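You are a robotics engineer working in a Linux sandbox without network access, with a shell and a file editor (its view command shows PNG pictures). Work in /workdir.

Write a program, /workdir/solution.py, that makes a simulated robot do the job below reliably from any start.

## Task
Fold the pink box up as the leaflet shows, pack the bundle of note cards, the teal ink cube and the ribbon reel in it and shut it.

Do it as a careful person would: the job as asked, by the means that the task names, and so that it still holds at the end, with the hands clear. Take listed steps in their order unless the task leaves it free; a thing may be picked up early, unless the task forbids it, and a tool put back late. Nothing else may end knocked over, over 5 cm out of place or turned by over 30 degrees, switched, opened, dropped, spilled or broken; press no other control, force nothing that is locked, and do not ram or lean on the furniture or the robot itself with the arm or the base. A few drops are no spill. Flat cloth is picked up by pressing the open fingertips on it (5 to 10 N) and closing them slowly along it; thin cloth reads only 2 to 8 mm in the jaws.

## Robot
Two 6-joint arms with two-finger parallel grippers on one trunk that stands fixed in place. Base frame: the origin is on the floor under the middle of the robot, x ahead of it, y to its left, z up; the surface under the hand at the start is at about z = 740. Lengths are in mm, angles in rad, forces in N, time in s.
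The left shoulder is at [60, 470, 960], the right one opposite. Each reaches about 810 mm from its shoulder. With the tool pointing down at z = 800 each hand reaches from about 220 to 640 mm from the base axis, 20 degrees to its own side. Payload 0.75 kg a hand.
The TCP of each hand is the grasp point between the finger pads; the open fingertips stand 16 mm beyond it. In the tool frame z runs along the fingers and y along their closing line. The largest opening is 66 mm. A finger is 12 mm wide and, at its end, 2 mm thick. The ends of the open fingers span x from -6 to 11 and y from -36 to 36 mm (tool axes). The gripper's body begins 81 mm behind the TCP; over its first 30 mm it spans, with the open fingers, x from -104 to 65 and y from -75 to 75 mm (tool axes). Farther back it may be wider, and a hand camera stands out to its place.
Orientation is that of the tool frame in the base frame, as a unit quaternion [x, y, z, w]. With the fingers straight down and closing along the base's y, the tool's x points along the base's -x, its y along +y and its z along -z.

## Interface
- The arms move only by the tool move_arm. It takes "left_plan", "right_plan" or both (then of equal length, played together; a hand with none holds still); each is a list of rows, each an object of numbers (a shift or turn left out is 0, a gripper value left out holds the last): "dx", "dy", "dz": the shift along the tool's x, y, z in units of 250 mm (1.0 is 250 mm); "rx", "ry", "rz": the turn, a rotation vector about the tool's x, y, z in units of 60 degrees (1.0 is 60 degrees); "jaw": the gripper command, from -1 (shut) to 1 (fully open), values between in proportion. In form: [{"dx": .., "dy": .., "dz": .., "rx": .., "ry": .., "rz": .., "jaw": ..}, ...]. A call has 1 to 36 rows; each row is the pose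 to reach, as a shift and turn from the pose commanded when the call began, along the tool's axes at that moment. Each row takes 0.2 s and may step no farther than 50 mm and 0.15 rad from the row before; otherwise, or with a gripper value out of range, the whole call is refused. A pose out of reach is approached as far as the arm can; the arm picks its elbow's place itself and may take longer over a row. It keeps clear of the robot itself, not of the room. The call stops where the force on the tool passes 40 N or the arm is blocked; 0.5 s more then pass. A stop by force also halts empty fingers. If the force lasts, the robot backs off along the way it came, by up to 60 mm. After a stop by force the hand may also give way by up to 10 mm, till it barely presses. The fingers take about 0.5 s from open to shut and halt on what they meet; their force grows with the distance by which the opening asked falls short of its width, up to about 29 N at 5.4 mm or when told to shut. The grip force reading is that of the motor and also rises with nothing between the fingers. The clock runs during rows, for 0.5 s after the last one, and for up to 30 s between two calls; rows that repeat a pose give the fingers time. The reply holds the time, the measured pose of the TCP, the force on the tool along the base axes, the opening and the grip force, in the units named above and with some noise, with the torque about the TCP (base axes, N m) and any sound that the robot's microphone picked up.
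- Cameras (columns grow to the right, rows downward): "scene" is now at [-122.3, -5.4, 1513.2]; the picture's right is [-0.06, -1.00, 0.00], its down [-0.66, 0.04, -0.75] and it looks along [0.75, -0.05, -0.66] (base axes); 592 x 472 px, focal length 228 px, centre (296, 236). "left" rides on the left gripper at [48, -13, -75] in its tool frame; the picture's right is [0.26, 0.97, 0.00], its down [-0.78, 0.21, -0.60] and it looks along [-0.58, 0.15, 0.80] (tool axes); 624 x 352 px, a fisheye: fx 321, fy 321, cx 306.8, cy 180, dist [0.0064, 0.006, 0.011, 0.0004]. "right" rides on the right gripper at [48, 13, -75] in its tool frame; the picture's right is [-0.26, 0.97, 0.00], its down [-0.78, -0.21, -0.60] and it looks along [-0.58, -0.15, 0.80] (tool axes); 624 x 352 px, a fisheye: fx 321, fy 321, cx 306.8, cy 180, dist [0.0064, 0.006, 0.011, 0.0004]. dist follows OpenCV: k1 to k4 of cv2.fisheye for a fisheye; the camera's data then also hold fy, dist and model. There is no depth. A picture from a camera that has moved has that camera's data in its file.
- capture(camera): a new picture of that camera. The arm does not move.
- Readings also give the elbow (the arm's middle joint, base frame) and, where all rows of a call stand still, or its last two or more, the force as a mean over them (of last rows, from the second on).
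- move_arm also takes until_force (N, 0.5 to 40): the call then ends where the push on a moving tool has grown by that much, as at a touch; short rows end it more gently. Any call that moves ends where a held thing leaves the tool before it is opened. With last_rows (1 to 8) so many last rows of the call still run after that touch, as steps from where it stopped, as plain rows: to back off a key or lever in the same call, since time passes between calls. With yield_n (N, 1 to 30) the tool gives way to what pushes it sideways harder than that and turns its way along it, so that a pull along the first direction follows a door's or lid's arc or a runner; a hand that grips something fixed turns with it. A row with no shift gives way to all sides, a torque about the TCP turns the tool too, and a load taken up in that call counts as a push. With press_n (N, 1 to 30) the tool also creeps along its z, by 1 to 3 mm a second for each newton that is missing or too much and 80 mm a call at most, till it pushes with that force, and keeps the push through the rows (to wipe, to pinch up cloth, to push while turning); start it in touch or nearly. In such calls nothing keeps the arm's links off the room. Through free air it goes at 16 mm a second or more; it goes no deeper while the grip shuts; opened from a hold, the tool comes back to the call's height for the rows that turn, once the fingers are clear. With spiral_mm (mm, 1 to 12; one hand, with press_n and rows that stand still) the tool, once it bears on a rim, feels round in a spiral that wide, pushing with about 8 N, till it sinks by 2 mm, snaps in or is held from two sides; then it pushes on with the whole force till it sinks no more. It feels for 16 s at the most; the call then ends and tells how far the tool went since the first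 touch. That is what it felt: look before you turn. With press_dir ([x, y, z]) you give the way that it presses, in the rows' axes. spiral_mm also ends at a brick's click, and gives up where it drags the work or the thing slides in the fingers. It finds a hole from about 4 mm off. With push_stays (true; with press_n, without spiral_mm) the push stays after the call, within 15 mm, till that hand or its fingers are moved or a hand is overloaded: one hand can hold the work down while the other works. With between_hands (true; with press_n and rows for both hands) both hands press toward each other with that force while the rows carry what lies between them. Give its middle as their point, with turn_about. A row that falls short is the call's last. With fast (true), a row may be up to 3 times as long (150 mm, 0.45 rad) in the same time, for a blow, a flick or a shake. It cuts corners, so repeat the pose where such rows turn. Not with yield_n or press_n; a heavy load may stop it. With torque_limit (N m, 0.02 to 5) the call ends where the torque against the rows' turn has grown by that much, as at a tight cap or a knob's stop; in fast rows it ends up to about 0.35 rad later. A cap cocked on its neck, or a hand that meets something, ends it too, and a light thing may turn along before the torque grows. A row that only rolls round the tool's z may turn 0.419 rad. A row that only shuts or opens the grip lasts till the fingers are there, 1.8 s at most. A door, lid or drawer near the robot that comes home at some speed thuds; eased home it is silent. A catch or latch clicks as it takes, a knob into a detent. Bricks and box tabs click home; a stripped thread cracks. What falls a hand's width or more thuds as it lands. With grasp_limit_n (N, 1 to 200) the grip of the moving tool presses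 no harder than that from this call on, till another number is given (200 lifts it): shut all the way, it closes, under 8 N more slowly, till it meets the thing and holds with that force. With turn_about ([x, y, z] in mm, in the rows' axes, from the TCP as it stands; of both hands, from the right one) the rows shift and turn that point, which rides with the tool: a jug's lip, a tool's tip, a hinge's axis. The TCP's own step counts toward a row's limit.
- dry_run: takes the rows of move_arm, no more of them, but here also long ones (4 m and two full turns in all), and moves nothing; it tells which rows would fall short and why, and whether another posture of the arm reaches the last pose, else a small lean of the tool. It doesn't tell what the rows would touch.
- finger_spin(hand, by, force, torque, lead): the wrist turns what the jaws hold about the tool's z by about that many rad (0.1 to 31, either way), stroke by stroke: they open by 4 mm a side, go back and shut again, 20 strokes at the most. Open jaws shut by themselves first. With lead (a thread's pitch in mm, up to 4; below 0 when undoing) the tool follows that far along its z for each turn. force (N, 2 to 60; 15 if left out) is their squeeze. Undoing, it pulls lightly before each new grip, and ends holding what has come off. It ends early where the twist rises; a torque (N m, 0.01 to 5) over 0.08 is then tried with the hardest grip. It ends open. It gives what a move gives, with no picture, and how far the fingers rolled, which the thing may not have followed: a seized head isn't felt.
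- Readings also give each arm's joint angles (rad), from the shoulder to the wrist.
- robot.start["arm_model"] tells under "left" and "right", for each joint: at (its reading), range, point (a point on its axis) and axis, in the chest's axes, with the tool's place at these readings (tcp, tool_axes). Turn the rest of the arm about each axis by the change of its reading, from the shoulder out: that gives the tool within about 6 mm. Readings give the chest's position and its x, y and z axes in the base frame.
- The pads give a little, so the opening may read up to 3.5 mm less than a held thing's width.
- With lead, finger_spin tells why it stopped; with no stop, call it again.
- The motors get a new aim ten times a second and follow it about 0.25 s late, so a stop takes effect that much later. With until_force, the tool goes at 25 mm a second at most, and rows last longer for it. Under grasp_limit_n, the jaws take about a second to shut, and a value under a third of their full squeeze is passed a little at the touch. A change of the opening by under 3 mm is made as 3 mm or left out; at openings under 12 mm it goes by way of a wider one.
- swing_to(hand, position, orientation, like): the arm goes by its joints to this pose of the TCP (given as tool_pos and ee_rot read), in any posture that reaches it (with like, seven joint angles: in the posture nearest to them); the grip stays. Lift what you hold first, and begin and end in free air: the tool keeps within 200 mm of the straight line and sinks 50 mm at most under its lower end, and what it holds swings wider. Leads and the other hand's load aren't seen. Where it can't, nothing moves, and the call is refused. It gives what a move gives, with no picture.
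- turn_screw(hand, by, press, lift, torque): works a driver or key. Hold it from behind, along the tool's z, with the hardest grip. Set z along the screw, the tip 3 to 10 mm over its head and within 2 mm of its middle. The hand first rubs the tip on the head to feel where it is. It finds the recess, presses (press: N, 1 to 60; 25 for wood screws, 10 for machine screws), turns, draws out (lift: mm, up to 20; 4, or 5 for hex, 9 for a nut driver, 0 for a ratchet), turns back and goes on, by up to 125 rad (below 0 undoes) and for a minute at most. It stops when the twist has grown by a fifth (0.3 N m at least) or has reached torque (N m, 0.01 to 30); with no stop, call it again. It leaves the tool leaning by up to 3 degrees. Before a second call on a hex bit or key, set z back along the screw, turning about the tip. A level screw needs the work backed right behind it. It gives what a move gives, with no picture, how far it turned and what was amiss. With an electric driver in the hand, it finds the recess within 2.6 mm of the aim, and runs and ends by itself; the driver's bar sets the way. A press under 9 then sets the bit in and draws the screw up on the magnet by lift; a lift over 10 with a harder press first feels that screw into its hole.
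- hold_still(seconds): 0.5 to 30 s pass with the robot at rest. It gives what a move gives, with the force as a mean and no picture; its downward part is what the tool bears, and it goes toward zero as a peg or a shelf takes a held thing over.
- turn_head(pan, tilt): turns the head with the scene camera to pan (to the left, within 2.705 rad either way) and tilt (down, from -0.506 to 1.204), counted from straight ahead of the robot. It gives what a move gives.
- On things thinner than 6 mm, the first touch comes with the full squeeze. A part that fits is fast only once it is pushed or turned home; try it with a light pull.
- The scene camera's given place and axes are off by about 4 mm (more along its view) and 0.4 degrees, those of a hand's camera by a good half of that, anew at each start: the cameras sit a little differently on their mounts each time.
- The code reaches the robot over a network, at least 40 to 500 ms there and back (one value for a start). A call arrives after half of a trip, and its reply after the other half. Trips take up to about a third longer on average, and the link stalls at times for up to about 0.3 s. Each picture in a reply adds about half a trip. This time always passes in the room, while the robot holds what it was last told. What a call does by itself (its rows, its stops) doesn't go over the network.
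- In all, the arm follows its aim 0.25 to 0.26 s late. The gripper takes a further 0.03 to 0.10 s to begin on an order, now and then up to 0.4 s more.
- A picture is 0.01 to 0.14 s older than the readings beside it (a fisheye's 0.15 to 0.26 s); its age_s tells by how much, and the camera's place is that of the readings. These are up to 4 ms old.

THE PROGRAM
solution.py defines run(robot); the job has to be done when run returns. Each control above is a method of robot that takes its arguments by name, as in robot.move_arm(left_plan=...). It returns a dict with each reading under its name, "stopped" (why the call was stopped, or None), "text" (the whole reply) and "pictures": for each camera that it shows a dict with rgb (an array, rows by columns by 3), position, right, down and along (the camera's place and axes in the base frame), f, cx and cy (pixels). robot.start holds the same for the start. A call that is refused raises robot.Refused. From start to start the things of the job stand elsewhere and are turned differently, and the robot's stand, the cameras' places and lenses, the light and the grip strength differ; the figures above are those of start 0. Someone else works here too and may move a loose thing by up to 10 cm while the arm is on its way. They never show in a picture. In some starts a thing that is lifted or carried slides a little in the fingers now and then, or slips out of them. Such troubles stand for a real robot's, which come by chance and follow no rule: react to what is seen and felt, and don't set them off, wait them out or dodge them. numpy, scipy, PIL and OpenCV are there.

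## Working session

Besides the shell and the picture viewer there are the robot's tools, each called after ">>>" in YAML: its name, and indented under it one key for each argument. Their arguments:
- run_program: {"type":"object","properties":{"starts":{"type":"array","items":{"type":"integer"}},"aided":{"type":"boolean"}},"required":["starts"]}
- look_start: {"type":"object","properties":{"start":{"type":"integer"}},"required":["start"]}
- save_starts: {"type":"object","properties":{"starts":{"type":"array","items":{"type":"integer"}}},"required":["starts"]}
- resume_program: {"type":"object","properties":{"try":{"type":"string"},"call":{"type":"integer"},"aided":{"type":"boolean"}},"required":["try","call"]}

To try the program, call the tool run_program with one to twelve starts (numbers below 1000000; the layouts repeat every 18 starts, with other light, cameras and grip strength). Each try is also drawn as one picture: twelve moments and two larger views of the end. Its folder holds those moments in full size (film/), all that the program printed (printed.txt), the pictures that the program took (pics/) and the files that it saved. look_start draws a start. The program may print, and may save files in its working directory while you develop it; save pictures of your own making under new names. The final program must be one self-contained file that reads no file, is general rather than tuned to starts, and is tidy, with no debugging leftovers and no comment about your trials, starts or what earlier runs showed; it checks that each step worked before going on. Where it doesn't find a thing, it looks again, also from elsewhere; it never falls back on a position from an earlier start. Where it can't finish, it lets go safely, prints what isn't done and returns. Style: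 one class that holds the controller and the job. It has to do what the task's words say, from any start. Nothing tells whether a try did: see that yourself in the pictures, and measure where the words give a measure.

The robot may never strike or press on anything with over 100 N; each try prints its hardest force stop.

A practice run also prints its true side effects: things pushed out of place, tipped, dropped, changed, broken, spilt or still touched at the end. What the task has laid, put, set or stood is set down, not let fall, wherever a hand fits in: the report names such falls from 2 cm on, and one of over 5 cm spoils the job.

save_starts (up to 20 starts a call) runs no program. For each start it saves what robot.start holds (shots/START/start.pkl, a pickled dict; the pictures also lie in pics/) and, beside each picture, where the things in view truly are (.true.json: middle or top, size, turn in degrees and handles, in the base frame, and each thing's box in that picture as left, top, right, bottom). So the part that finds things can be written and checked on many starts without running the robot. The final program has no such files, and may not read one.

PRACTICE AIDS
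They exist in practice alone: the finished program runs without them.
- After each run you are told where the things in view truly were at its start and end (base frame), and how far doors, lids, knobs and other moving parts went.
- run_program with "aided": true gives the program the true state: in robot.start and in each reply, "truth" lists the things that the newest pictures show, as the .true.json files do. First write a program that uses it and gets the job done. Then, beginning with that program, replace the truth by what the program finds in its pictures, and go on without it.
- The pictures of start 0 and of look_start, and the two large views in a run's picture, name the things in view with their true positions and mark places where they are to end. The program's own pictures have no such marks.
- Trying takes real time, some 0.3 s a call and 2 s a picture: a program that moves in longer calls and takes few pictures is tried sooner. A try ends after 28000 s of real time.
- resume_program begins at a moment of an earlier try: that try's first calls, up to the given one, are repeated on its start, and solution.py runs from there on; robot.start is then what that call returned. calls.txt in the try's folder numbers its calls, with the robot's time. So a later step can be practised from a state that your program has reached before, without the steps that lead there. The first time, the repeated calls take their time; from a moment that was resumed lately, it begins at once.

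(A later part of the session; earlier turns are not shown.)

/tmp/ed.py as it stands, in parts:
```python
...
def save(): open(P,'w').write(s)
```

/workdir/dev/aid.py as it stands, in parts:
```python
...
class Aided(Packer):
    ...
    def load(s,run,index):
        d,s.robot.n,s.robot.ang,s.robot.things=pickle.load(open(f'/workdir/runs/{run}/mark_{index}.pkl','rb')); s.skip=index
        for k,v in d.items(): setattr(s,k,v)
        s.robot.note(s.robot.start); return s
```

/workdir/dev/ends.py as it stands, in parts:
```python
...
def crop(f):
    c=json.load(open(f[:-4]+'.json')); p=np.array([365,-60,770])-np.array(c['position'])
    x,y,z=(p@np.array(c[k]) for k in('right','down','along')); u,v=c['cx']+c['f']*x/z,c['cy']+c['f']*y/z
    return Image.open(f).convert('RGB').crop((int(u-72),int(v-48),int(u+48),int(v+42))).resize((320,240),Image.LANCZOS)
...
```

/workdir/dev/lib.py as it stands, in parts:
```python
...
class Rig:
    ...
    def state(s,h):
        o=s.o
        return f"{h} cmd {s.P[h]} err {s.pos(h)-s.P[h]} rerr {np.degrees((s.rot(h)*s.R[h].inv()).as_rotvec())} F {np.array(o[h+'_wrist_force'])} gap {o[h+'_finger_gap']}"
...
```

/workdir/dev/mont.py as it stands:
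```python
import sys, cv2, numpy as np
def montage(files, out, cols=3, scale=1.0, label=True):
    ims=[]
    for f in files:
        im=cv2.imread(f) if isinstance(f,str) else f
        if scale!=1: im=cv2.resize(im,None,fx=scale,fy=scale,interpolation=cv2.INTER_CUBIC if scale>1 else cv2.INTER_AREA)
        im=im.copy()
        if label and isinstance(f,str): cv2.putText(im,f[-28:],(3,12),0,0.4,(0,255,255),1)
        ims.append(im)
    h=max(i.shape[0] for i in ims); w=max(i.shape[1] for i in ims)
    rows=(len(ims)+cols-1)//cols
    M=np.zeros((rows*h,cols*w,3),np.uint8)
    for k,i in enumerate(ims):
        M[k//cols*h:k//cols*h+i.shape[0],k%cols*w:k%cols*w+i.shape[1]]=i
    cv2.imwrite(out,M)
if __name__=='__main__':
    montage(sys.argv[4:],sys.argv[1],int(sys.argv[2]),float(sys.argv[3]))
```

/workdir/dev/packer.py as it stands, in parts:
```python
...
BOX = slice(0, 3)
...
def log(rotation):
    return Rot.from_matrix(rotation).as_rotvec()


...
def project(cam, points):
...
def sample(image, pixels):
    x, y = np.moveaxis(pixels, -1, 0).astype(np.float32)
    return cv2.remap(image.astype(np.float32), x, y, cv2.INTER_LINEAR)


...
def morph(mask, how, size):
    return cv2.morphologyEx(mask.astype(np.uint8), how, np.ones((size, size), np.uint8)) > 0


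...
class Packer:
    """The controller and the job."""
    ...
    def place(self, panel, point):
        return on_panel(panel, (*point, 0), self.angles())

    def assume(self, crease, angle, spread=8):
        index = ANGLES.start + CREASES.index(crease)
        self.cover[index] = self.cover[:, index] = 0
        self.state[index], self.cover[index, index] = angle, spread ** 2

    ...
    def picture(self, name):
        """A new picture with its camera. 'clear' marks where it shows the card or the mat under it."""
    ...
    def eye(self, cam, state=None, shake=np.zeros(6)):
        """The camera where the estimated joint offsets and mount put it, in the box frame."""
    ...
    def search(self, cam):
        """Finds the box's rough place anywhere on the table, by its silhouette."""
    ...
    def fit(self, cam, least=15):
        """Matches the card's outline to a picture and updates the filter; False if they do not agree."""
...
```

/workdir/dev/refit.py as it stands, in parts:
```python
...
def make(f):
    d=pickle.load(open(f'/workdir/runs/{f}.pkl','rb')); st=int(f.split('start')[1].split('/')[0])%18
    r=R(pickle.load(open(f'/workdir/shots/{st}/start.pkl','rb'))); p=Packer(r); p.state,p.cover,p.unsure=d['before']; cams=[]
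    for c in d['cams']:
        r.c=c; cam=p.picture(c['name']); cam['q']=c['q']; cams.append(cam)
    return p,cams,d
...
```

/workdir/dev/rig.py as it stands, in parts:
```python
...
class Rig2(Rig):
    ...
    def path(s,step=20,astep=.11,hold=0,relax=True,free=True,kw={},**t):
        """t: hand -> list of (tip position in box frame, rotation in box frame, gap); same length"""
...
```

```bash
cd /workdir; sed -n 900,1260p dev/packer.py
```

```text
        self.settle(self.first_place)
        self.hold(LEFT, *((0, 115, tool(-28, 10, 90)) if sv < 0 else
                          (-50, 150, tool(-25, 20, 140)) if su > 0 else (70, 180, tool(-33, 0, 90))))
        rest = self.angle(crease)
        tip, axes = pose(rest)
        self.travel(RIGHT, tip + 60 * UP, axes, 40)
        self.look(RIGHT)
        self.go(RIGHT, pose(rest), step=10)
        self.grip(RIGHT, CARD, 8)
        self.expect(crease, rest)
        self.check_grip(RIGHT, 'ear')
        self.go(RIGHT, *map(pose, np.linspace(rest + 10, 150, 11)))
        self.check_grip(RIGHT, 'ear')
        self.wait(6)
        self.go(RIGHT, *map(pose, (130, 110, 90)))
        self.unsure.clear()
        self.assume(crease, 88, 3)
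        self.grip(RIGHT, 24)
        self.rise(RIGHT, 90)

    def front(self):
        """Lifts the front wall with the inner wall."""
        if self.angle('front') < 30:
            self.settle(self.first_place)
            self.hold(RIGHT, 0, -10, tool(22, 0, -90), 20)
            for crease in ('rim', 'inner'):
                self.assume(crease, 0, 2)
            self.lift(LEFT, 'front', (-10, 194), (0, -1), 112.4,
                      [(tool(-22, 10), ((0, 1, 8), (13, 4, 7), (24, 5, 6))),
                       (tool(-32, 10), ((0, 9, 3), (30, 15, 2), (85, 20, 2)))], 30)

    def roll(self):
        """Pushes the front wall up, rolls the inner wall over the ears and clicks its tabs into the floor."""
        u = -35

        def arc(angle, centre, radius):
            c, s = cos_sin(angle)
            return u, centre[0] + radius * c + 3 * s, centre[1] + radius * s - 2 * c

        if self.clicks >= 2:
            return
        self.settle(SECOND_PLACE)
        self.hold(RIGHT, 20, -25, tool(22, -8, -90), 20)
        axes = tool(-18, 20)
        self.outer(LEFT, axes, (0, -1, 0))
        rest = self.angle('front')
        self.travel(LEFT, np.add(arc(rest, (81.6, 1.5), 100), (0, 20, 0)), axes, 58, over=130)
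        self.look(LEFT)
        self.unsure |= {'front', 'rim', 'inner'}
        self.go(LEFT, *[(arc(angle, (81.6, 1.5), 100), None, None, (0, -2, 0))
                        for angle in np.linspace(rest, 90, 5)], step=8)
        self.go(LEFT, *[(arc(angle, (80, 56), 40), tool(-3, 20), None, (0, -2, -1))
                        for angle in (105, 120, 135, 150)], step=6)
        self.go(LEFT, *[((u, v, z), None, gap, (0, 1, -3))
                        for v, z, gap in ((46, 70, 52), (50, 60, 46), (52, 52, 40), (53, 44, 35))], step=4)
        self.go(LEFT, ((u, 51, 32),), ((u, 51, 20),), ((u, 52, 10),), step=4)
        self.go(LEFT, *[((u, v, z), tool(lean, 20), gap, -UP) for v, z, gap, lean in
                        ((56, 10, 30, -2), (61, 11, 24, 0), (66, 12, 18, 2), (70, 13, 14, 3))], step=4)
        self.finger[LEFT] = 0
        for lean in (6, 8, 10):
            self.grip(LEFT, 9, 20)
            self.go(LEFT, ((u, 78.5, 15), tool(3, 20), None, -.1 * UP), step=4)
            self.grip(LEFT, 9, 8)
            for z, force in ((13, 5), (9, 10), (6, 15)):
                self.go(LEFT, ((u, 79.5, z), tool(lean, 20), None, -force * UP), step=2)
            self.press(LEFT, FREE)
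            if self.clicks >= 2:
                break
        self.grip(LEFT, 24)
        for hand in HANDS:
            self.rise(hand, 80)
        if self.clicks < 2:
            raise Trouble('the tabs have not clicked home')
        self.unsure.clear()
        for crease, angle in (('front', 90), ('rim', 82), ('inner', 98), (('side', 1), 89), (('side', -1), 89)):
            self.assume(crease, angle, 1.5)
        self.look(LEFT)

    def clamp(self):
        """The left hand holds the tray by its front wall."""
        if not self.squeeze[LEFT]:
            self.settle(SECOND_PLACE, 18)
            self.park(RIGHT)
            self.take_wall(LEFT, (-35, 78, 35), tool(0, 20), 9)
            self.tip_tray(0)

    def tip_tray(self, angle):
        tilt = turn('x', -angle)
        self.go(LEFT, ((-35, 83, 0) + tilt @ (0, -5, 35), tilt @ tool(0, 20), None, -4 * UP), step=3)

    def swing_up(self):
        """The right hand's fingers, from under the lid's end, take the lid and the back wall up."""
        _, v, z = self.tip(RIGHT)
        radius, start = np.hypot(v + 95, z - 25), np.degrees(np.arctan2(z - 25, -v - 95))
        self.go(RIGHT, *[((0, -95, 25) + turn('x', -start - (84 - start) * t) @ (0, (radius - 152) * slid - radius, 0),
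                          tool(50)) for t, slid in zip(np.linspace(.1, 1, 8), np.linspace(0, 1, 8))], step=12)

    def back(self):
        """Tips the tray, so that the right hand gets under the lid, and folds the back wall up against the ears."""
        if self.angle('back') > 28:
            return
        self.clamp()
        self.outer(RIGHT, tool(55), (0, 1, 0))
        self.travel(RIGHT, (0, -365, 38), tool(55), 0, over=max(80, self.over_lid()))
        self.look()
        self.unsure |= {'back', 'lid'}
        self.tip_tray(16)
        self.shove(RIGHT, ((0, -315, 38),), ((0, -299, 38),), step=10)
        self.tip_tray(0)
        self.swing_up()
        self.go(RIGHT, ((0, -110, 60),), ((0, -108, 42),), step=12)
        self.expect('back', 40)
        self.expect('lid', 3)
        self.loosen(3, 'flap')
        self.shove(RIGHT, ((0, -86, 42), None, None, (0, 2, 0)))
        self.wait(5)
        self.go(RIGHT, ((0, -200, 42), None, None, FREE), ((0, -330, 70),), ((0, -345, 200),), step=15)
        self.look()
        if self.angle('back') < 28:
            raise Trouble('the back wall has not come up')

    def twist(self, crease, grasp, swings, rest):
        """The right hand pinches a panel of the lid, bends it through swings and lets it go at rest."""
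        def pose(swing, out=0, roll=None):
            tip, axes = grasp(swing)
            return tip - out * axes[:, 2], axes @ turn('z', way_round if roll is None else roll)

        self.clamp()
        self.finger[RIGHT] = 0
        start = self.angle(crease)
        way_round = max((0, 180), key=lambda roll: self.room(RIGHT, [
            pose(start, 130, roll), *[pose(swing, 0, roll) for swing in np.linspace(start, swings[-1], 10)]]))
        self.travel(RIGHT, *pose(start, 55), 40, over=self.over_lid())
        self.loosen(4, 'back', 'lid')
        self.look(RIGHT)
        self.go(RIGHT, pose(start, 40), pose(start), step=10)
        self.grip(RIGHT, CARD, 16)
        self.expect(crease, rest)
        self.check_grip(RIGHT, 'card')
        for begin, end in zip((start, *swings), swings):
            self.go(RIGHT, *map(pose, np.linspace(begin, end, 2 + int(abs(end - begin) / 12))[1:]))
        self.check_grip(RIGHT, 'card')
        self.wait(6)
        self.go(RIGHT, *map(pose, np.linspace(swings[-1], rest, 5)[1:]))
        self.grip(RIGHT, 30)
        self.go(RIGHT, pose(rest, 90))
        self.loosen(8, 'back', 'lid')
        self.look(RIGHT)
        if self.angle(crease) < rest - 15:
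            raise Trouble('the crease has not taken')

    def wing(self, su):
        def grasp(swing):
            rotation, shift = fold({**self.angles(), ('wing', su): swing})['wing', su]
            c, s = cos_sin(np.interp(swing, (70, 140), (0, 25)))
            z, y = rotation @ (-su * s, c, 0), -su * rotation[:, 2]
            return rotation @ (su * 122, -254, 0) + shift, np.array([np.cross(y, z), y, z]).T

        self.twist(('wing', su), grasp, (90, 130, 157), 90)

    def flap(self):
        def grasp(swing):
            back, lid = self.angle('back'), self.angle('lid')
            share = np.interp(swing, (0, 105), (1, 28 / (back + lid)))
            rotation, shift = fold({'back': back * share, 'lid': lid * share, 'flap': swing})['flap']
            y, z = rotation[:, 2], rotation[:, 1]
            return rotation @ (0, -311, 0) + shift, np.array([np.cross(y, z), y, z]).T

        self.twist('flap', grasp, (105,), 58)
        self.let_go()

    # ------------------------------------------------------------------ packing

    def seek(self, name):
        for hand in HANDS:
            self.park(hand)
        self.look()
        for cam in self.lookouts(LEFT):
            found = self.spot(name, cam)
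            if found:
                return found
        raise Trouble(f'the {name} is not to be seen')

    def grasp_for(self, name, middle, heading):
        """A point from which the left hand sees a thing, and its axes: it leans along the thing, never across it."""
        period = {CARDS: 180, CUBE: 90, REEL: 15}[name]
        headings = sorted(heading + np.arange(-180, 181, period), key=lambda angle: abs(angle + 20))
        for lean, angle in itertools.product((21, 28, 35, 42, 50), headings):
            view, axes = (*middle, 0) + turn('z', angle) @ (-50, 0, 85), turn('z', angle) @ tool(0, lean)
            if all(self.posture(LEFT, tip, axes) is not None for tip in (view, (*middle, -5), (*middle, 110))):
                return view, axes
        raise Trouble(f'the {name} is out of reach')

    def pack(self, name):
        """Takes one of the goods and sets it down on the floor of the box."""
        width, _, place = GOODS[name]
        self.settle(SECOND_PLACE, 18)
        middle, heading = self.seek(name)
        if inside(middle):
            return
        for _ in range(4):
            self.travel(LEFT, *self.grasp_for(name, middle, heading), OPEN)
            found = self.spot(name, self.picture(LEFT), middle)
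            if not found:
                raise Trouble(f'the {name} is gone')
            moved, (middle, heading) = np.linalg.norm(found[0] - middle), found
            if moved < 15:
                break
        self.go(LEFT, ((*middle, 40), self.grasp_for(name, middle, heading)[1]), step=15, dwell=2)
        ground = self.feel(LEFT, *middle, BOARD, force=3)
        if ground > BOARD + 10:
            raise Trouble(f'a finger has come down on the {name}')
        self.go(LEFT, ((*middle, ground + 2), None, None, FREE))
        below = self.tip(LEFT)[2] - ground
        self.grip(LEFT, width, 18)
        self.check_grip(LEFT, name, 10)
        self.travel(LEFT, (*place, WALL + 20), self.stretch(LEFT, place, tool(-21, 0, -90)), over=WALL + 20)
        self.check_grip(LEFT, name, 10)
        self.feel(LEFT, *place, CARD + below, force=3)
        self.press(LEFT, FREE)
        self.grip(LEFT, min(self.opening(LEFT) + 9, OPEN))
        self.rise(LEFT, 90)
        if not inside(self.seek(name)[0]):
            raise Trouble(f'the {name} is not in the box')

    # ------------------------------------------------------------------ shutting

    def raise_lid(self):
        """The left hand is a stop for the tray. The right one stands the back wall up and tilts the lid over."""
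        def on_lid(angle):
            return (0, -83, 55) + turn('x', -angle) @ (0, 0, 50)

        self.park(RIGHT)
        self.finger[LEFT] = 0
        self.travel(LEFT, (0, 100, 45), tool(-45, 0, 90), OPEN)
        self.look(LEFT)
        self.go(LEFT, ((0, 87, 45),), step=5)
        self.outer(RIGHT, tool(50), (0, 1, 0))
        _, v, z = self.place('lid', (0, -288.5))
        self.travel(RIGHT, (0, v - 27, z - 32), tool(50), 0, over=self.over_lid())
        self.unsure |= {'back', 'lid'}
        if v < -130:
            self.go(RIGHT, ((0, v + 12, z - 38),), step=12)
            self.swing_up()
        self.go(RIGHT, ((0, -108, 108), None, OPEN), step=12)
        self.shove(RIGHT, *[(on_lid(angle),) for angle in (0, 14, 28, 41)], (on_lid(52), tool(48)), step=4)
        self.wait(6)

    def tuck(self):
        """The left hand brings the lid down by its flap and guides that in behind the front wall."""
        def on_flap(lid, flap):
            return on_panel('flap', (0, -320, -1.5), {'back': 88, 'lid': lid, 'flap': flap})

        axes = tool(-13, 18)
        self.go(LEFT, ((0, 130, 70),), step=10)
        self.travel(LEFT, (0, 130, 200), axes, OPEN, over=130)
        self.assume('back', 88, 2)
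        self.assume('lid', 48)
        self.unsure.clear()
        try:
            self.look(LEFT)
        finally:
            self.unsure |= {'back', 'lid'}
        if self.angle('back') < 80 or self.angle('lid') < 30:
            raise Trouble('the lid does not lean over the tray')
        self.outer(LEFT, axes, (0, 1, 0))
        course = (46, 58), (54, 61), (61, 68), (65, 82), (67, 95), (68, 108)
        try:
            self.go(LEFT, (on_flap(min(38, self.angle('lid') - 8), 58),))
            self.shove(LEFT, *[(on_flap(*angles),) for angles in course], ((0, 63, 72),), ((0, 64, 61),))
            self.go(LEFT, ((0, 71, 61),), ((0, 80, 63),), step=4)
            # The right hand takes the lid over before the left one leaves, or it would spring up again.
            for z, force in ((68, 0), (61, 3), (57, 6), (55, 8)):
                self.go(RIGHT, ((0, -44, z), None, None, -force * UP), step=4)
            if self.tip(RIGHT)[2] > WALL + 8:
                raise Trouble('the flap has not gone in')
        finally:
            self.go(LEFT, ((0, 84, self.tip(LEFT)[2] + 10),), ((0, 100, 190),), step=12)

    def shut(self):
        if self.angle('back') + self.angle('lid') < 155:
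            self.settle(SECOND_PLACE, 18)
            self.loosen(3, 'back', 'lid')
            self.assume('flap', 57, 3)
            self.raise_lid()
            self.tuck()
        self.finger[LEFT] = 0
        self.travel(LEFT, (0, 50, 130), tool(-25, 15), 0, over=140)
        self.shove(LEFT, *[((0, 50, WALL + z),) for z in (25, 12, 4)])
        for force in (2, 6, 10, 14):
            self.go(LEFT, ((0, 50, WALL + 1), None, None, -force * UP), step=2)
            if self.tip(LEFT)[2] < WALL + 2:
                break
        self.rise(RIGHT, 130)
        self.wait(8)
        self.expect('back', 88)
        self.expect('lid', 92)
        self.assume('flap', 88, 3)
        self.survey()
        if self.angle('back') + self.angle('lid') < 174:
            raise Trouble('the lid is not down')

    # ------------------------------------------------------------------ the job

    def let_go(self):
        """Sets down what a hand still carries, opens the fingers and takes both hands up."""
        for hand in HANDS:
            try:
                if self.squeeze[hand] and self.opening(hand) > 15:
                    u, v, z = self.tip(hand)
                    for aim in np.arange(z - 6, -6, -6):
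                        self.go(hand, ((u, v, aim), None, None, -3 * UP), step=3)
                        if self.tip(hand)[2] > aim + 4:
                            break
                self.grip(hand, min(self.opening(hand) + 15, OPEN))
                self.rise(hand, 110)
            except (Trouble, self.robot.Refused) as trouble:
                print(f'letting go: {trouble}')

    def run(self):
        steps = [('find the box', self.find), ('measure the arms', self.calibrate),
                 *[('fold up a side', self.side, su) for su in (1, -1)],
                 *[('turn in an ear', self.ear, su, sv) for sv in (-1, 1) for su in (1, -1)],
                 ('lift the front wall', self.front), ('roll in the inner wall', self.roll),
                 ('lift the back wall', self.back), *[('fold in a wing', self.wing, su) for su in (1, -1)],
                 ('fold in the flap', self.flap), *[(f'pack the {name}', self.pack, name) for name in GOODS],
                 ('shut the lid', self.shut)]
        for index, (title, step, *details) in enumerate(steps):
            if not self.attempt(title, step, details):
                print('Not done:', ', '.join(dict.fromkeys(title for title, *_ in steps[index:])))
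                return
        print('The box is folded, packed and shut.')

    def attempt(self, title, step, details):
        for again in range(TRIES):
            try:
                if again:
                    self.survey()
                step(*details)
                return True
            except (Trouble, self.robot.Refused) as trouble:
                print(f'{title}: {trouble}')
                self.let_go()
        return False


def run(robot):
    Packer(robot).run()
```

```bash
cd /workdir; sed -n 225,290p runs/097_start165/calls.txt | cut -c1-260
```

```text
225 511.1 s move_arm
226 515.5 s move_arm
227 515.5 s capture
228 523.8 s move_arm
229 523.9 s capture
230 526.0 s move_arm
231 527.8 s move_arm
232 529.4 s move_arm
233 533.8 s move_arm
234 533.9 s capture
235 534.0 s capture
236 535.6 s move_arm
237 536.8 s move_arm
238 538.3 s move_arm
239 540.7 s move_arm
240 548.6 s move_arm
241 553.0 s move_arm
242 553.1 s capture
243 558.0 s move_arm
244 558.1 s capture
245 558.2 s capture
246 560.9 s move_arm
247 563.6 s move_arm
248 565.2 s move_arm
249 566.4 s move_arm
250 568.2 s move_arm
251 569.8 s move_arm
252 574.2 s move_arm
253 574.2 s capture
254 582.4 s move_arm
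255 583.2 s move_arm
256 583.3 s capture
257 585.3 s move_arm
258 587.1 s move_arm
259 588.7 s move_arm
260 592.9 s move_arm
261 593.0 s capture
262 593.1 s capture
263 594.5 s move_arm
264 597.7 s move_arm
265 599.0 s move_arm
266 600.5 s move_arm
267 601.9 s move_arm
268 609.8 s move_arm
269 610.5 s move_arm
270 614.8 s move_arm
271 614.8 s capture
272 623.0 s move_arm
273 623.8 s move_arm
274 623.9 s capture
275 625.9 s move_arm
276 627.7 s move_arm
277 629.3 s move_arm
278 633.5 s move_arm
279 633.6 s capture
280 633.8 s capture
281 635.2 s move_arm
282 638.4 s move_arm
283 639.6 s move_arm
284 641.2 s move_arm
```

```bash
cd /workdir; ls runs/097_start165/pics | tail -40; cat dev/aid.py | head -150
```

```text
232_right.json
232_right.png
239_scene.json
239_scene.png
241_scene.json
241_scene.png
246_scene.json
246_scene.png
247_right.json
247_right.png
254_scene.json
254_scene.png
256_scene.json
256_scene.png
261_scene.json
261_scene.png
262_right.json
262_right.png
269_scene.json
269_scene.png
271_scene.json
271_scene.png
272_right.json
272_right.png
280_scene.json
280_scene.png
283_scene.json
283_scene.png
288_scene.json
288_scene.png
289_right.json
289_right.png
298_scene.json
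298_scene.png
301_scene.json
301_scene.png
306_scene.json
306_scene.png
307_right.json
307_right.png
"""Development harness: logs every move and look against the truth; can keep marks to resume from."""
import pickle,sys,traceback,os,time
from packer import *
import packer, lib
np.set_printoptions(precision=1,suppress=True,linewidth=200)
SHORT=dict(ls=('side',1),rs=('side',-1),lfe=('ear',1,1),rfe=('ear',-1,1),lbe=('ear',1,-1),rbe=('ear',-1,-1),fw='front',wt='rim',iw='inner',bw='back',l='lid',lf='flap',llw=('wing',1),rlw=('wing',-1))
FAKE=[]
I=lambda a:' '.join(f'{x:.0f}' for x in a)
class Tap:
    def __init__(s,robot):
        s.r=robot; s.start=dict(robot.start); s.n=0; s.ang={}; s.things={}; s.Refused=robot.Refused; s.note(robot.start); s.f=open('/dev/null' if FAKE else 'log.txt','w'); s.fresh=set()
        if 'arm_model' not in s.start: s.start['arm_model']=pickle.load(open('/workdir/shots/0/start.pkl','rb'))['arm_model']
    def say(s,*a): print(s.n,*a,file=s.f,flush=True)
    def note(s,o):
        if 'truth' in o:
            T=lib.truth(o); s.things.update(T); s.ang.update({''.join(w[0] for w in k.split()):v['now'] for k,v in T.items() if 'now' in v})
            if 'lid' in T and 'back wall' not in T and 'pink box' in T:
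                b=T['pink box']; p=(np.array(T['lid']['centre'])-(*b['centre'][:2],740))@turn('z',b['yaw']-180); a=np.radians(np.arange(0,100,.5)); l=np.radians(s.ang['l'])
                s.ang['bw']=np.degrees(a[np.hypot(-81.6-53.2*np.cos(a)-76.85*np.cos(a+l)-p[1],1.5+53.2*np.sin(a)+76.85*np.sin(a+l)-p[2]).argmin()])
    def __getattr__(s,name):
        def call(**k):
            o=getattr(s.r,name)(**k); s.n+=1; s.note(o)
            if name!='capture':
                for l in o['text'].split('\n'):
                    if not l.startswith(('left_','right_','chest','head','t:','right joints','left joints','stops so')): s.say('!!',l[:170])
            return o
        return call
def where():
    st=[x for x in traceback.extract_stack() if x.filename.endswith('packer.py') and x.name not in('run','attempt','go','move','press','play','<listcomp>')]
    return '>'.join(x.name for x in st[:-1])+f'>{st[-1].name}:{st[-1].lineno}' if st else ''
class Aided(Packer):
    KEEP='state cover unsure command gap finger push lead aim reading squeeze first_place clicks'.split()
    def __init__(s,robot,skip=0,stop=99,cheat=False):
        super().__init__(Tap(robot)); s.told={}; s.skip=skip; s.stop=stop; s.index=-1; s.cheat=cheat; s.looks=[]; s.cams=[]
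    def truth(s):
        b=s.robot.things.get('pink box')
        return b and np.array([*b['centre'][:2],np.radians(b['yaw']%360-180)])
    def tell(s,tag,*hs):
        b=s.robot.things.get('pink box'); B=s.box_frame()[1]; new={k:v for k,v in s.robot.ang.items() if abs(v-s.told.get(k,0))>1.4}; s.told.update(new)
        s.robot.say(tag,*[f"| {h[0]} {I(s.tip(h))} e {I(s.tip(h)-s.tip_pose(h,s.aim[h],s.gap[h])[0])} F {I(s.reading[h+'_wrist_force']@B)} g{s.opening(h):.1f}" for h in hs],'|',b and f"{I(b['centre'][:2])} {b['yaw']%360-180:.0f}"+f" t{b['tilt']}"*(b['tilt']>0),' '.join(f'{k}={v:.0f}' for k,v in new.items()))
    def move(s,step=20,dwell=1,**routes):
        try: super().move(step,dwell,**routes)
        finally: s.tell(where(),*routes)
    def wait(s,t): super().wait(t); s.tell(where()+' wait')
    def grip(s,h,*a): super().grip(h,*a); s.tell(where()+' grip',h)
    def picture(s,name):
        cam=super().picture(name); s.cams.append({k:v for k,v in cam.items() if k in('name','q','position','right','down','along','f','fy','cx','cy','dist','model','rgb')}); s.fits=getattr(s,'fits',''); return cam
    def fit(s,cam,**k):
        ok=super().fit(cam,**k); s.fits+=f" {cam['name'][0]}{'' if ok else '!'}{s.shown[4]}/{s.shown[2].sum()}"; return ok
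    def errors(s):
        if s.truth() is None: return ''
        A=s.angles(); e=(s.state[BOX]-s.truth())*(1,1,57.3)
        return f"err {e} "+' '.join(f"{k}={A[n]:.0f}/{s.robot.ang[k]:.0f}" for k,n in SHORT.items() if k in s.robot.ang and abs(A[n]-s.robot.ang[k])>3.5)
    def look(s,*hs):
        s.cams=[]; s.fits=''; before=(s.state.copy(),s.cover.copy(),set(s.unsure))
        try: super().look(*hs)
        finally:
            s.robot.say(where(),'LOOK',s.fits,s.errors())
            pickle.dump(dict(cams=s.cams,before=before,after=s.state,ang=dict(s.robot.ang),box=s.truth(),where=where()),open(f'look_{s.robot.n:03d}.pkl','wb'))
    def survey(s):
        s.fits=''
        try: super().survey()
        finally: s.robot.say(where(),'SURVEY',s.fits,s.errors())
    def land(s,h,u,v,height=0,force=5):
        a=s.state.copy(); z=super().land(h,u,v,height,force); s.robot.say(f'LAND {s.clearance(h,a)-height:.1f}'); return z
    def spot(s,name,cam,near=None):
        r=super().spot(name,cam,near); o,B=s.box_frame(); t=s.robot.things.get(name)
        s.robot.say('SPOT',name,cam['name'],f'{s.info:.2f}',r and f'{r[0]} {r[1]}',t and f"true {((t['centre']-o)@B)} {(t['yaw']-s.state[2]*57.3)%180-90:.0f} t{t['tilt']}"); return r
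    def attempt(s,title,step,details):
        s.index+=1
        if s.index<s.skip: return True
        if s.index>=s.stop: return False
        d={k:getattr(s,k) for k in s.KEEP}; d['reading']={k:v for k,v in s.reading.items() if k!='pictures'}
        if not FAKE: pickle.dump((d,s.robot.n,s.robot.ang,s.robot.things),open(f'mark_{s.index}.pkl','wb'))
        s.robot.say('=== STEP',s.index,title,details); ok=super().attempt(title,step,details)
        s.robot.say('--- END',s.index,ok,f"t={s.reading['t']:.0f} sum={s.angle('back')+s.angle('lid'):.0f}",' '.join(f'{k}={v:.0f}' for k,v in s.robot.ang.items() if abs(v)>2)); return ok
    def let_go(s):
        if sys.exc_info()[1]: s.robot.say('TROUBLE',sys.exc_info()[1])
        super().let_go()
    def load(s,run,index):
        d,s.robot.n,s.robot.ang,s.robot.things=pickle.load(open(f'/workdir/runs/{run}/mark_{index}.pkl','rb')); s.skip=index
        for k,v in d.items(): setattr(s,k,v)
        s.robot.note(s.robot.start); return s
```

```bash
cd /workdir; python3 -c "
from PIL import Image
P='runs/097_start165/pics/'
W=Image.new('RGB',(1280,900))
for i,n in enumerate(['246_scene','261_scene','254_scene','271_scene']):
    im=Image.open(P+n+'.png').crop((220,190,433,340)).resize((640,450),Image.BICUBIC); W.paste(im,(i%2*640,i//2*450))
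W.save('/tmp/a.png')
"
```

```text
(no output)
```

View /tmp/a.png

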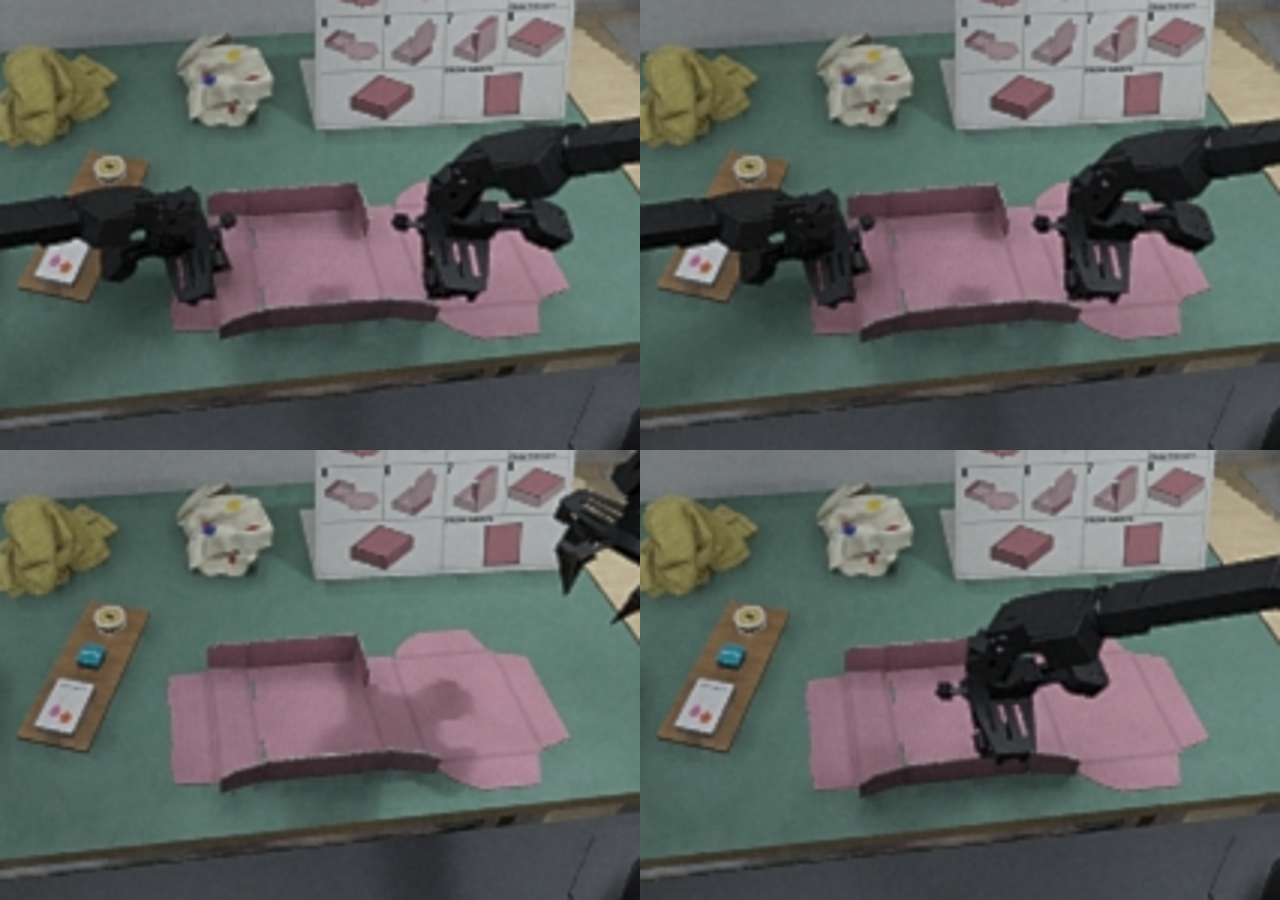

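```bash
cd /workdir; cat dev/fk.py; cat runs/097_start165/pics/246_scene.json | head -30; ls dev
```

```text
"""Offline check of reach and arm-to-arm clearance: python3 dev/fk.py START [LIMIT] [dx dy]"""
import sys,io,contextlib,traceback; sys.path.insert(0,'/workdir/dev')
from fake import Fake,H
import aid,body,packer,numpy as np; aid.FAKE.append(1)
from packer import *
for a in (GIVE,SAG,PLAY,LOAD_PLAY): a[:]=0
LIM=float(sys.argv[2]) if len(sys.argv)>2 else 25
D=np.array([float(x) for x in sys.argv[3:5]] or [0,0])
class F(Fake):
    worst={}; top={}; last={}
    def row(s):
        C={h:body.cloud(h,s.K[h].chain(s.q[h]),s.g[h]) for h in H}; d=body.dist(C['left'],C['right']); key=aid.where()
        if d[0]<LIM and d<s.worst.get(key,(99,)): s.worst[key]=d
        for h in H:
            if np.abs(s.q[h]-s.last.get(h,0)).max()<1e-4: continue
            s.last[h]=np.array(s.q[h]); q=np.array(s.q[h]); q=q[JOINTS] if len(q)>6 else q; k=(getattr(s,'step','')[-14:],h,key); o=s.top.get(k,(-9,9,0)); s.top[k]=(max(o[0],q[1]),min(o[1],q[2]),max(o[2],abs(q[5])))
            z=C[h][0][:,2]-740; z[C[h][1]=='finger']=99; k=z.argmin()
            if z[k]<15 and z[k]<s.worst.get(h,(99,))[0]: s.worst[h]=(z[k],'low',str(C[h][1][k]),key)
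class G(aid.Aided):
    def tell(s,*a): pass
    def look(s,*h): s.unsure.clear()
    def let_go(s): Packer.let_go(s)
    def survey(s):
        if not s.state[0]: s.state[BOX]=s.truth()
        for h in HANDS: s.park(h)
    def find(s): s.survey(); s.first_place=tuple(D+FIRST_PLACE)
    def feel(s,h,u,v,height=0,force=5): s.go(h,((u,v,height+10),)); s.go(h,((u,v,height),None,None,(0,0,-force))); return height
    land=feel
    def check_grip(s,*a): pass
    def shove(s,h,*l,step=5): s.go(h,*l,step=step)
    def press(s,h,f): s.clicks=2; super().press(h,f)
    def picture(s,n): return None
    def spot(s,name,cam,near=None):
        t=s.robot.things[name]; o,B=s.box_frame(); return ((t['centre']-o)@B)[:2],(t['yaw']-s.state[2]*57.3)%180-90
    def seek(s,name):
        s.k=not getattr(s,'k',True); r=super().seek(name); return ((0,0),0) if s.k else r
    def attempt(s,title,step,details):
        f.step=f'{title}{details}'
        try: step(*details)
        except Trouble as e: print(title,[(x.name,x.lineno) for x in traceback.extract_tb(e.__traceback__)][1:],e,file=sys.stderr)
        return True
packer.SECOND_PLACE=tuple(D+SECOND_PLACE)
f=F(int(sys.argv[1]))
import json
for c in ('left','right'): f.start['truth']+=json.load(open(f'/workdir/shots/{int(sys.argv[1])%18}/pics/000_{c}.true.json'))['things']
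with contextlib.redirect_stdout(io.StringIO()): G(f).run()
for k,v in f.worst.items(): print(k,round(v[0]),*v[1:])
print('fake done',f.calls,'calls',round(f.t),'s')
for k,v in f.top.items():
    if v[0]>1.1 or v[1]<.5 or v[2]>2.85: print('   reach',*k,*np.round(v,3))
{"position": [-124.4, -9.1, 1510.0], "right": [-0.1081, -0.9941, -0.0001], "down": [-0.6866, 0.0747, -0.7231], "along": [0.7189, -0.0782, -0.6907], "f": 225.2, "cx": 296.0, "cy": 236.0, "age_s": 0.044}__pycache__
aid.py
at527.py
body.py
bundle.py
core.py
ed.py
ends.py
fake.py
fk.py
flat.py
ident.py
ident0.py
ident2.py
jerr.py
job.py
lay.py
lib.py
mont.py
old
packer.py
play.py
rect.py
refit.py
rig.py
seek.py
steps.py
strokes.py
sum.sh
t1.py
t_cal.py
t_fing.py
top.py
v
```

```bash
cd /workdir; cat > dev/shade.py <<'E'
"""Replays the scene fit on pictures of a run: shade.py RUNDIR SURVEYPIC LOOKPIC"""
import sys,json,pickle; sys.path.insert(0,'/workdir/dev')
from packer import *
from PIL import Image,ImageDraw
class R:
    start=pickle.load(open('/workdir/shots/0/start.pkl','rb'))
    def capture(s,camera):
        d=json.load(open(s.p+'.json')); d['rgb']=np.array(Image.open(s.p+'.png').convert('RGB')); return {'pictures':{camera:d}}
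r=R(); P=Packer(r); D=sys.argv[1]+'/pics/'
for k,a in ((('side',1),85),(('side',-1),86),(('ear',1,-1),87),(('ear',1,1),-6),(('ear',-1,1),-11),(('ear',-1,-1),-11)): P.assume(k,a,2)
P.state[BOX]=411,-186,0
W=Image.new('RGB',(1280,900))
for i,n in enumerate(sys.argv[2:]):
    r.p=D+n+'_scene'; cam=P.picture('scene')
    if not i: P.search(cam)
    ok=P.fit(cam); px,found,due,seen,m=P.shown; print(n,ok,m,due.sum(),seen.sum(),P.state[BOX])
    im=Image.fromarray(cam['rgb']).crop((260,220,420,332)).resize((640,448),Image.BICUBIC); d=ImageDraw.Draw(im)
    for p,a,b in zip(px,due,seen):
        if a: x,y=(p+.5-(260,220))*4; d.ellipse((x-1.5,y-1.5,x+1.5,y+1.5),fill='lime' if b else 'red')
    W.paste(im,(i*640,0))
    v=np.dstack([cam['pink']*255,cam['mat']*160,cam['dark']*255]).astype(np.uint8); v[~cam['clear']]//=2
    W.paste(Image.fromarray(v).crop((260,220,420,332)).resize((640,448),Image.NEAREST),(i*640,450))
W.save('/tmp/a.png')
np.set_printoptions(linewidth=200,precision=0,suppress=True)
print(cam['rose'][285:302,[310,330,350]].T); print(cam['rgb'][285:302,330].T)
E
python3 dev/shade.py runs/097_start165 254 261
```

```text
254 True 206 306 208 [ 4.05701835e+02 -1.82463234e+02 -7.59886297e-03]
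261 False 113 219 118 [ 4.05701835e+02 -1.82463234e+02 -7.59886297e-03]
[[ 51.  50.  49.  49.  48.  46.  42.  33.  23.  17.  15.  15.  16.  13.   5.  -6. -14.]
 [ 51.  48.  46.  44.  41.  34.  24.  18.  17.  17.  17.  14.   7.  -3. -12. -18. -19.]
 [ 52.  51.  49.  44.  34.  23.  16.  16.  16.  13.   7.  -2. -12. -19. -23. -24. -23.]]
[[150 135 129 128 127 125 129  69  54  56  56  53  47  48  62  59  60]
 [114 101  97  96  96 101 113  57  41  42  41  41  41  50  73  75  75]
 [128 115 110 108 109 111 121  62  45  45  44  43  42  50  70  70  72]]
```

View /tmp/a.png

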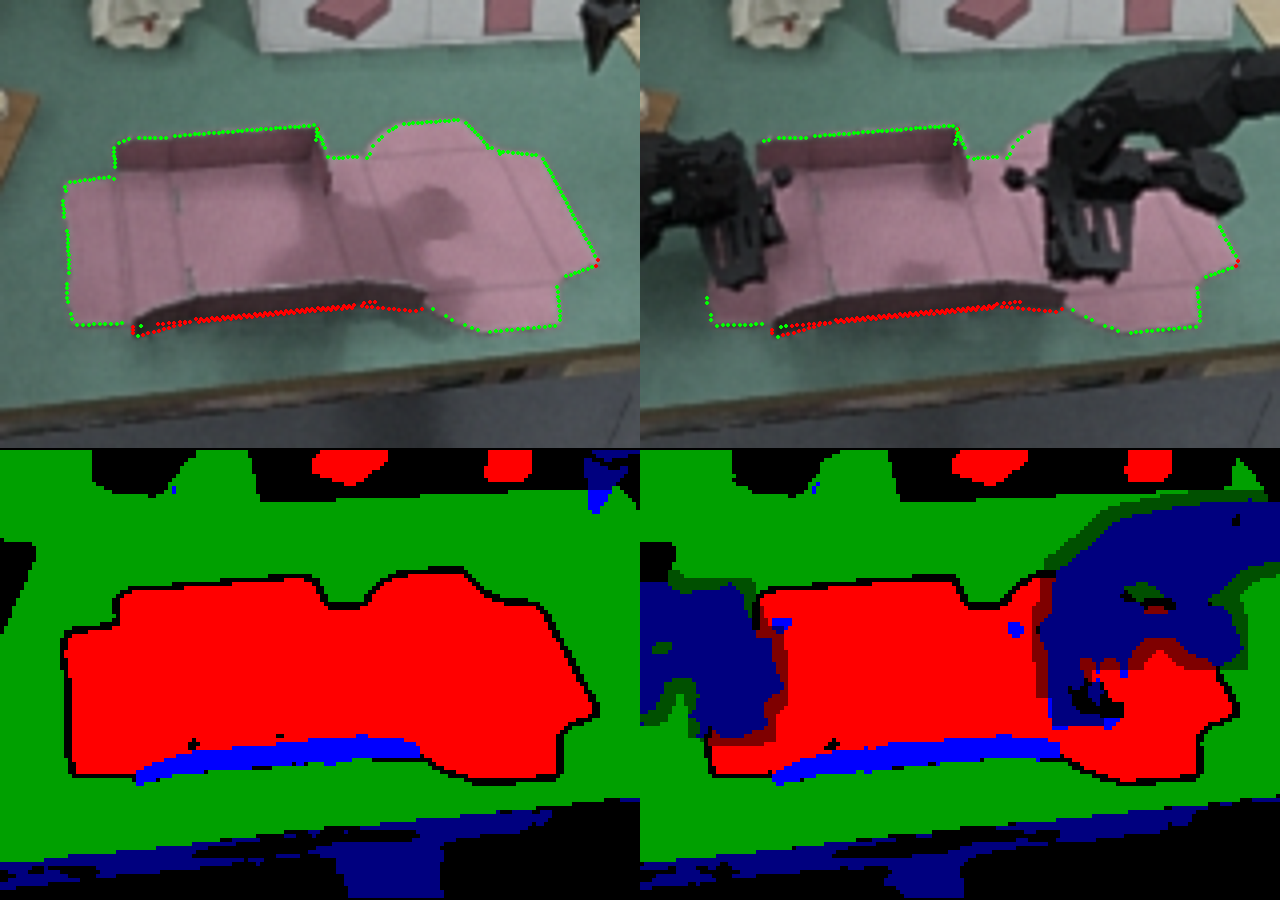

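```bash
cd /workdir; ls shots | sort -n | tr '\n' ' '; echo; cat dev/refit.py | head -40; ls -d runs/09[0-9]* runs/08[0-9]* | wc -l; ls runs/*/look_*.pkl | sed 's/.look.*//' | sort | uniq -c | awk '$1>30' | awk '{print $2}' | sed 's/runs.//' | tr '\n' ' '; nproc
```

```text
0 1 2 3 4 5 6 7 8 9 10 11 12 13 14 15 16 17 
"""python3 dev/refit.py out.png run/look ... : redo a saved look and draw it"""
import pickle,sys,numpy as np,cv2
sys.path.insert(0,'/workdir/dev')
from packer import *
import mont
class R:
    def __init__(s,start): s.start=start
    def capture(s,camera): return dict(pictures={camera:s.c})
def make(f):
    d=pickle.load(open(f'/workdir/runs/{f}.pkl','rb')); st=int(f.split('start')[1].split('/')[0])%18
    r=R(pickle.load(open(f'/workdir/shots/{st}/start.pkl','rb'))); p=Packer(r); p.state,p.cover,p.unsure=d['before']; cams=[]
    for c in d['cams']:
        r.c=c; cam=p.picture(c['name']); cam['q']=c['q']; cams.append(cam)
    return p,cams,d
def draw(p,cam,k=3):
    px,found,due,seen,m=p.shown; im=cv2.resize(cv2.cvtColor(cam['rgb'],cv2.COLOR_RGB2BGR),None,fx=k,fy=k,interpolation=cv2.INTER_CUBIC)
    for a,b,u,s in zip(px,found,due,seen):
        if u: cv2.circle(im,tuple(np.round((a+.5)*k).astype(int)),2,(0,255,0) if s and np.linalg.norm(a-b)<1.5 else (0,255,255) if s else (255,0,0),-1)
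    if cam['name']=='scene':
        lo=np.maximum(px.min(0)-25,0)*k; hi=(px.max(0)+25)*k; im=im[int(lo[1]):int(hi[1]),int(lo[0]):int(hi[0])]
    return im
if __name__=='__main__':
    ims=[]
    for f in sys.argv[2:]:
        p,cams,d=make(f); p.cover[BOX,BOX]+=np.diag([3,3,.02])**2
        if p.unsure: p.scan(cams)
        ok=p.fit(cams[0]); print(f,ok,p.shown[4],p.shown[2].sum(),p.shown[3].sum()); ims.append(draw(p,cams[0],4))
    mont.montage(ims,sys.argv[1],2,1)
100
078_start5 079_start0 079_start10 079_start12 079_start15 079_start3 082_start12 082_start13 082_start17 082_start2 082_start6 083_start19 083_start22 083_start25 083_start26 083_start27 083_start28 083_start29 083_start32 083_start34 085_start114 085_start120 085_start121 085_start122 085_start123 085_start124 085_start125 085_start126 085_start127 085_start128 085_start129 085_start130 094_start131 094_start132 094_start133 094_start134 094_start135 094_start136 094_start137 094_start138 094_start141 094_start144 094_start150 094_start152 095_start132 095_start141 2
```

```bash
cd /workdir; cat > dev/hues.py <<'E'
import sys,glob,pickle; sys.path.insert(0,'/workdir/dev')
from refit import *
runs=[r for r in sorted(glob.glob('/workdir/runs/0[89][2-5]_start*')) if len(glob.glob(r+'/look_*.pkl'))>30]
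for r in runs:
    ratios=[];txt=''
    for l in open(r+'/log.txt'):
        m=re.search(r'LOOK\s+s!?(\d+)/(\d+)',l)
        if m: ratios.append((int(m[1])/max(1,int(m[2])),l.split()[1]))
    for f in sorted(glob.glob(r+'/look_*.pkl')):
        d=pickle.load(open(f,'rb'))
        if d['where'].startswith('front'):
            p,cams,d=make(f[14:-4]); cam=cams[0]; p.state=d['after']
            pts=np.array([[p.place(('side',-1),(-118,v)) for v in range(-60,61,5)]]); px=project(p.eye(cam),pts)
            rgb=cv2.GaussianBlur(cam['rgb'].astype(np.float32),(0,0),.7); light=rgb.sum(2)+1
            g=morph(morph(cam['dark'],cv2.MORPH_OPEN,7),cv2.MORPH_ERODE,3); g[320:]=0; g[:150]=0
            fl=project(p.eye(cam),np.array([[p.place('lid',(0,v)) for v in range(-280,-140,5)]]))
            txt=f"p80 {np.percentile(light,80):.0f} lid {np.median(sample(light,fl)):.0f}/{np.median(sample(cam['rose'],fl)):.0f} wall {np.median(sample(light,px)):.0f}/{np.median(sample(cam['rose'],px)):.0f} grip light {np.percentile(light[g],[50,95]).round()} rose {np.percentile(cam['rose'][g],[1,50,95,99]).round()} ratio {np.percentile((cam['rose']/light)[g],[50,95,99]).round(2)}"
            break
    print(r[14:],txt,'min %.2f %s'%min(ratios))
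E
python3 dev/hues.py
```

```text
082_start12 p80 540 lid 502/70 wall 248/34 grip light [112. 206.] rose [-2.  2.  5.  7.] ratio [0.02 0.04 0.06] min 0.93 shut>tuck:1145
082_start13 p80 466 lid 449/64 wall 193/28 grip light [ 91. 173.] rose [-1.  2.  4.  6.] ratio [0.02 0.05 0.08] min 0.91 shut>tuck:1145
082_start17 p80 554 lid 381/55 wall 237/33 grip light [131. 201.] rose [-2.  2.  4.  5.] ratio [0.01 0.03 0.05] min 0.91 back>clamp>take_wall:777
082_start2 p80 453 lid 375/54 wall 166/21 grip light [ 80. 159.] rose [-2.  1.  2.  3.] ratio [0.01 0.03 0.05] min 0.83 >ear:889
082_start6 p80 510 lid 488/68 wall 226/31 grip light [100. 173.] rose [-2.  2.  5.  7.] ratio [0.02 0.05 0.07] min 0.91 shut>tuck:1145
083_start19 p80 575 lid 480/68 wall 267/38 grip light [127. 222.] rose [-0.  3.  6.  7.] ratio [0.02 0.04 0.06] min 0.93 >roll:967
083_start22 p80 513 lid 523/71 wall 251/36 grip light [ 98. 187.] rose [-1.  3.  5.  6.] ratio [0.02 0.05 0.07] min 0.91 shut>tuck:1151
083_start25 p80 597 lid 586/73 wall 251/29 grip light [117. 222.] rose [-3.  2.  5.  7.] ratio [0.01 0.05 0.07] min 0.91 wing>twist:1038
083_start26 p80 410 lid 469/66 wall 177/28 grip light [ 73. 149.] rose [-2.  3.  6.  7.] ratio [0.03 0.09 0.12] min 0.91 shut>tuck:1151
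083_start27 p80 509 lid 425/62 wall 206/25 grip light [113. 193.] rose [-1.  2.  5.  6.] ratio [0.02 0.05 0.06] min 0.91 >ear:897
083_start28 p80 487 lid 481/59 wall 244/32 grip light [ 97. 183.] rose [-2.  0.  2.  3.] ratio [0.   0.02 0.03] min 0.92 shut>tuck:1151
083_start29 p80 561 lid 604/71 wall 278/33 grip light [108. 210.] rose [-3.  1.  5.  6.] ratio [0.01 0.04 0.06] min 0.92 >back:995
083_start32 p80 539 lid 429/59 wall 262/35 grip light [163. 206.] rose [-2.  2.  4.  5.] ratio [0.01 0.03 0.04] min 0.87 wing>twist:1025
083_start34 p80 532 lid 487/65 wall 229/32 grip light [107. 203.] rose [-3.  1.  4.  5.] ratio [0.01 0.04 0.06] min 0.89 >back:995
085_start114 p80 670 lid 604/75 wall 337/43 grip light [137. 246.] rose [-1.  2.  5.  6.] ratio [0.01 0.03 0.04] min 0.92 wing>twist:1026
085_start120 p80 467 lid 512/69 wall 207/28 grip light [ 90. 173.] rose [-13.   3.   6.   7.] ratio [0.02 0.06 0.09] min 0.92 >roll:968
085_start121 p80 561 lid 506/69 wall 241/33 grip light [110. 215.] rose [-0.  2.  4.  5.] ratio [0.02 0.03 0.04] min 0.90 shut>tuck:1155
085_start122 p80 513 lid 522/63 wall 218/27 grip light [ 97. 190.] rose [-3.  0.  3.  5.] ratio [0.   0.03 0.06] min 0.88 >back:996
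085_start123 p80 464 lid 456/67 wall 193/27 grip light [ 93. 179.] rose [0. 3. 5. 6.] ratio [0.03 0.05 0.08] min 0.91 shut>tuck:1155
085_start124 p80 561 lid 567/80 wall 228/36 grip light [115. 210.] rose [ 1.  6.  9. 11.] ratio [0.04 0.11 0.13] min 0.91 >roll:968
085_start125 p80 576 lid 510/69 wall 238/30 grip light [115. 219.] rose [-2.  2.  5.  7.] ratio [0.02 0.05 0.06] min 0.90 wing>twist:1026
085_start126 p80 583 lid 525/81 wall 239/38 grip light [117. 219.] rose [ 2.  5.  9. 10.] ratio [0.04 0.08 0.09] min 0.94 >roll:968
085_start127 p80 535 lid 488/66 wall 267/37 grip light [117. 206.] rose [-2.  2.  5.  6.] ratio [0.02 0.04 0.07] min 0.93 wing>twist:1026
085_start128 p80 530 lid 499/66 wall 236/31 grip light [107. 187.] rose [-2.  2.  4.  6.] ratio [0.01 0.03 0.06] min 0.92 shut>tuck:1155
085_start129 p80 473 lid 500/58 wall 195/22 grip light [ 79. 164.] rose [-2.  0.  3.  5.] ratio [0.01 0.04 0.06] min 0.87 roll>settle>slide>take_wall:786
085_start130 p80 488 lid 460/59 wall 220/29 grip light [ 94. 183.] rose [-3.  1.  2.  4.] ratio [0.01 0.02 0.05] min 0.94 >roll:968
094_start131 p80 546 lid 575/78 wall 207/28 grip light [127. 207.] rose [-2.  3.  6.  7.] ratio [0.02 0.05 0.07] min 0.91 shut>tuck:1155
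094_start132 p80 450 lid 477/68 wall 223/33 grip light [ 83. 171.] rose [-1.  3.  6.  7.] ratio [0.03 0.07 0.1 ] min 0.94 back>clamp>take_wall:789
094_start133 p80 624 lid 545/70 wall 268/35 grip light [125. 238.] rose [-1.  2.  5.  7.] ratio [0.02 0.04 0.06] min 0.90 wing>twist:1029
094_start134 p80 494 lid 469/63 wall 210/28 grip light [ 96. 185.] rose [-2.  2.  4.  5.] ratio [0.02 0.04 0.06] min 0.93 shut>tuck:1155
094_start135 p80 653 lid 566/83 wall 275/42 grip light [132. 249.] rose [2. 5. 8. 9.] ratio [0.03 0.05 0.07] min 0.91 >back:1012
094_start136 p80 505 lid 463/58 wall 225/30 grip light [103. 190.] rose [-3.  0.  2.  4.] ratio [0.   0.02 0.04] min 0.91 shut>tuck:1155
094_start137 p80 571 lid 456/66 wall 236/33 grip light [110. 216.] rose [-2.  3.  7.  8.] ratio [0.02 0.05 0.08] min 0.88 flap>twist:1042
094_start138 p80 551 lid 588/76 wall 260/33 grip light [110. 208.] rose [-1.  2.  4.  5.] ratio [0.02 0.03 0.04] min 0.94 shut>tuck:1155
094_start141 p80 541 lid 472/65 wall 250/37 grip light [119. 196.] rose [-3.  3.  5.  6.] ratio [0.02 0.05 0.06] min 0.94 wing>twist:1029
094_start144 p80 478 lid 449/66 wall 206/31 grip light [ 95. 164.] rose [0. 3. 5. 6.] ratio [0.03 0.05 0.07] min 0.91 pack>seek:1071
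094_start150 p80 501 lid 470/61 wall 223/28 grip light [ 94. 187.] rose [-3.  1.  3.  5.] ratio [0.01 0.03 0.05] min 0.93 back>clamp>take_wall:789
094_start152 p80 510 lid 375/55 wall 229/32 grip light [105. 183.] rose [-3.  2.  5.  6.] ratio [0.01 0.05 0.07] min 0.90 back>clamp>take_wall:789
095_start132  min 0.95 >calibrate:722
095_start141  min 0.98 side>lift:835
```

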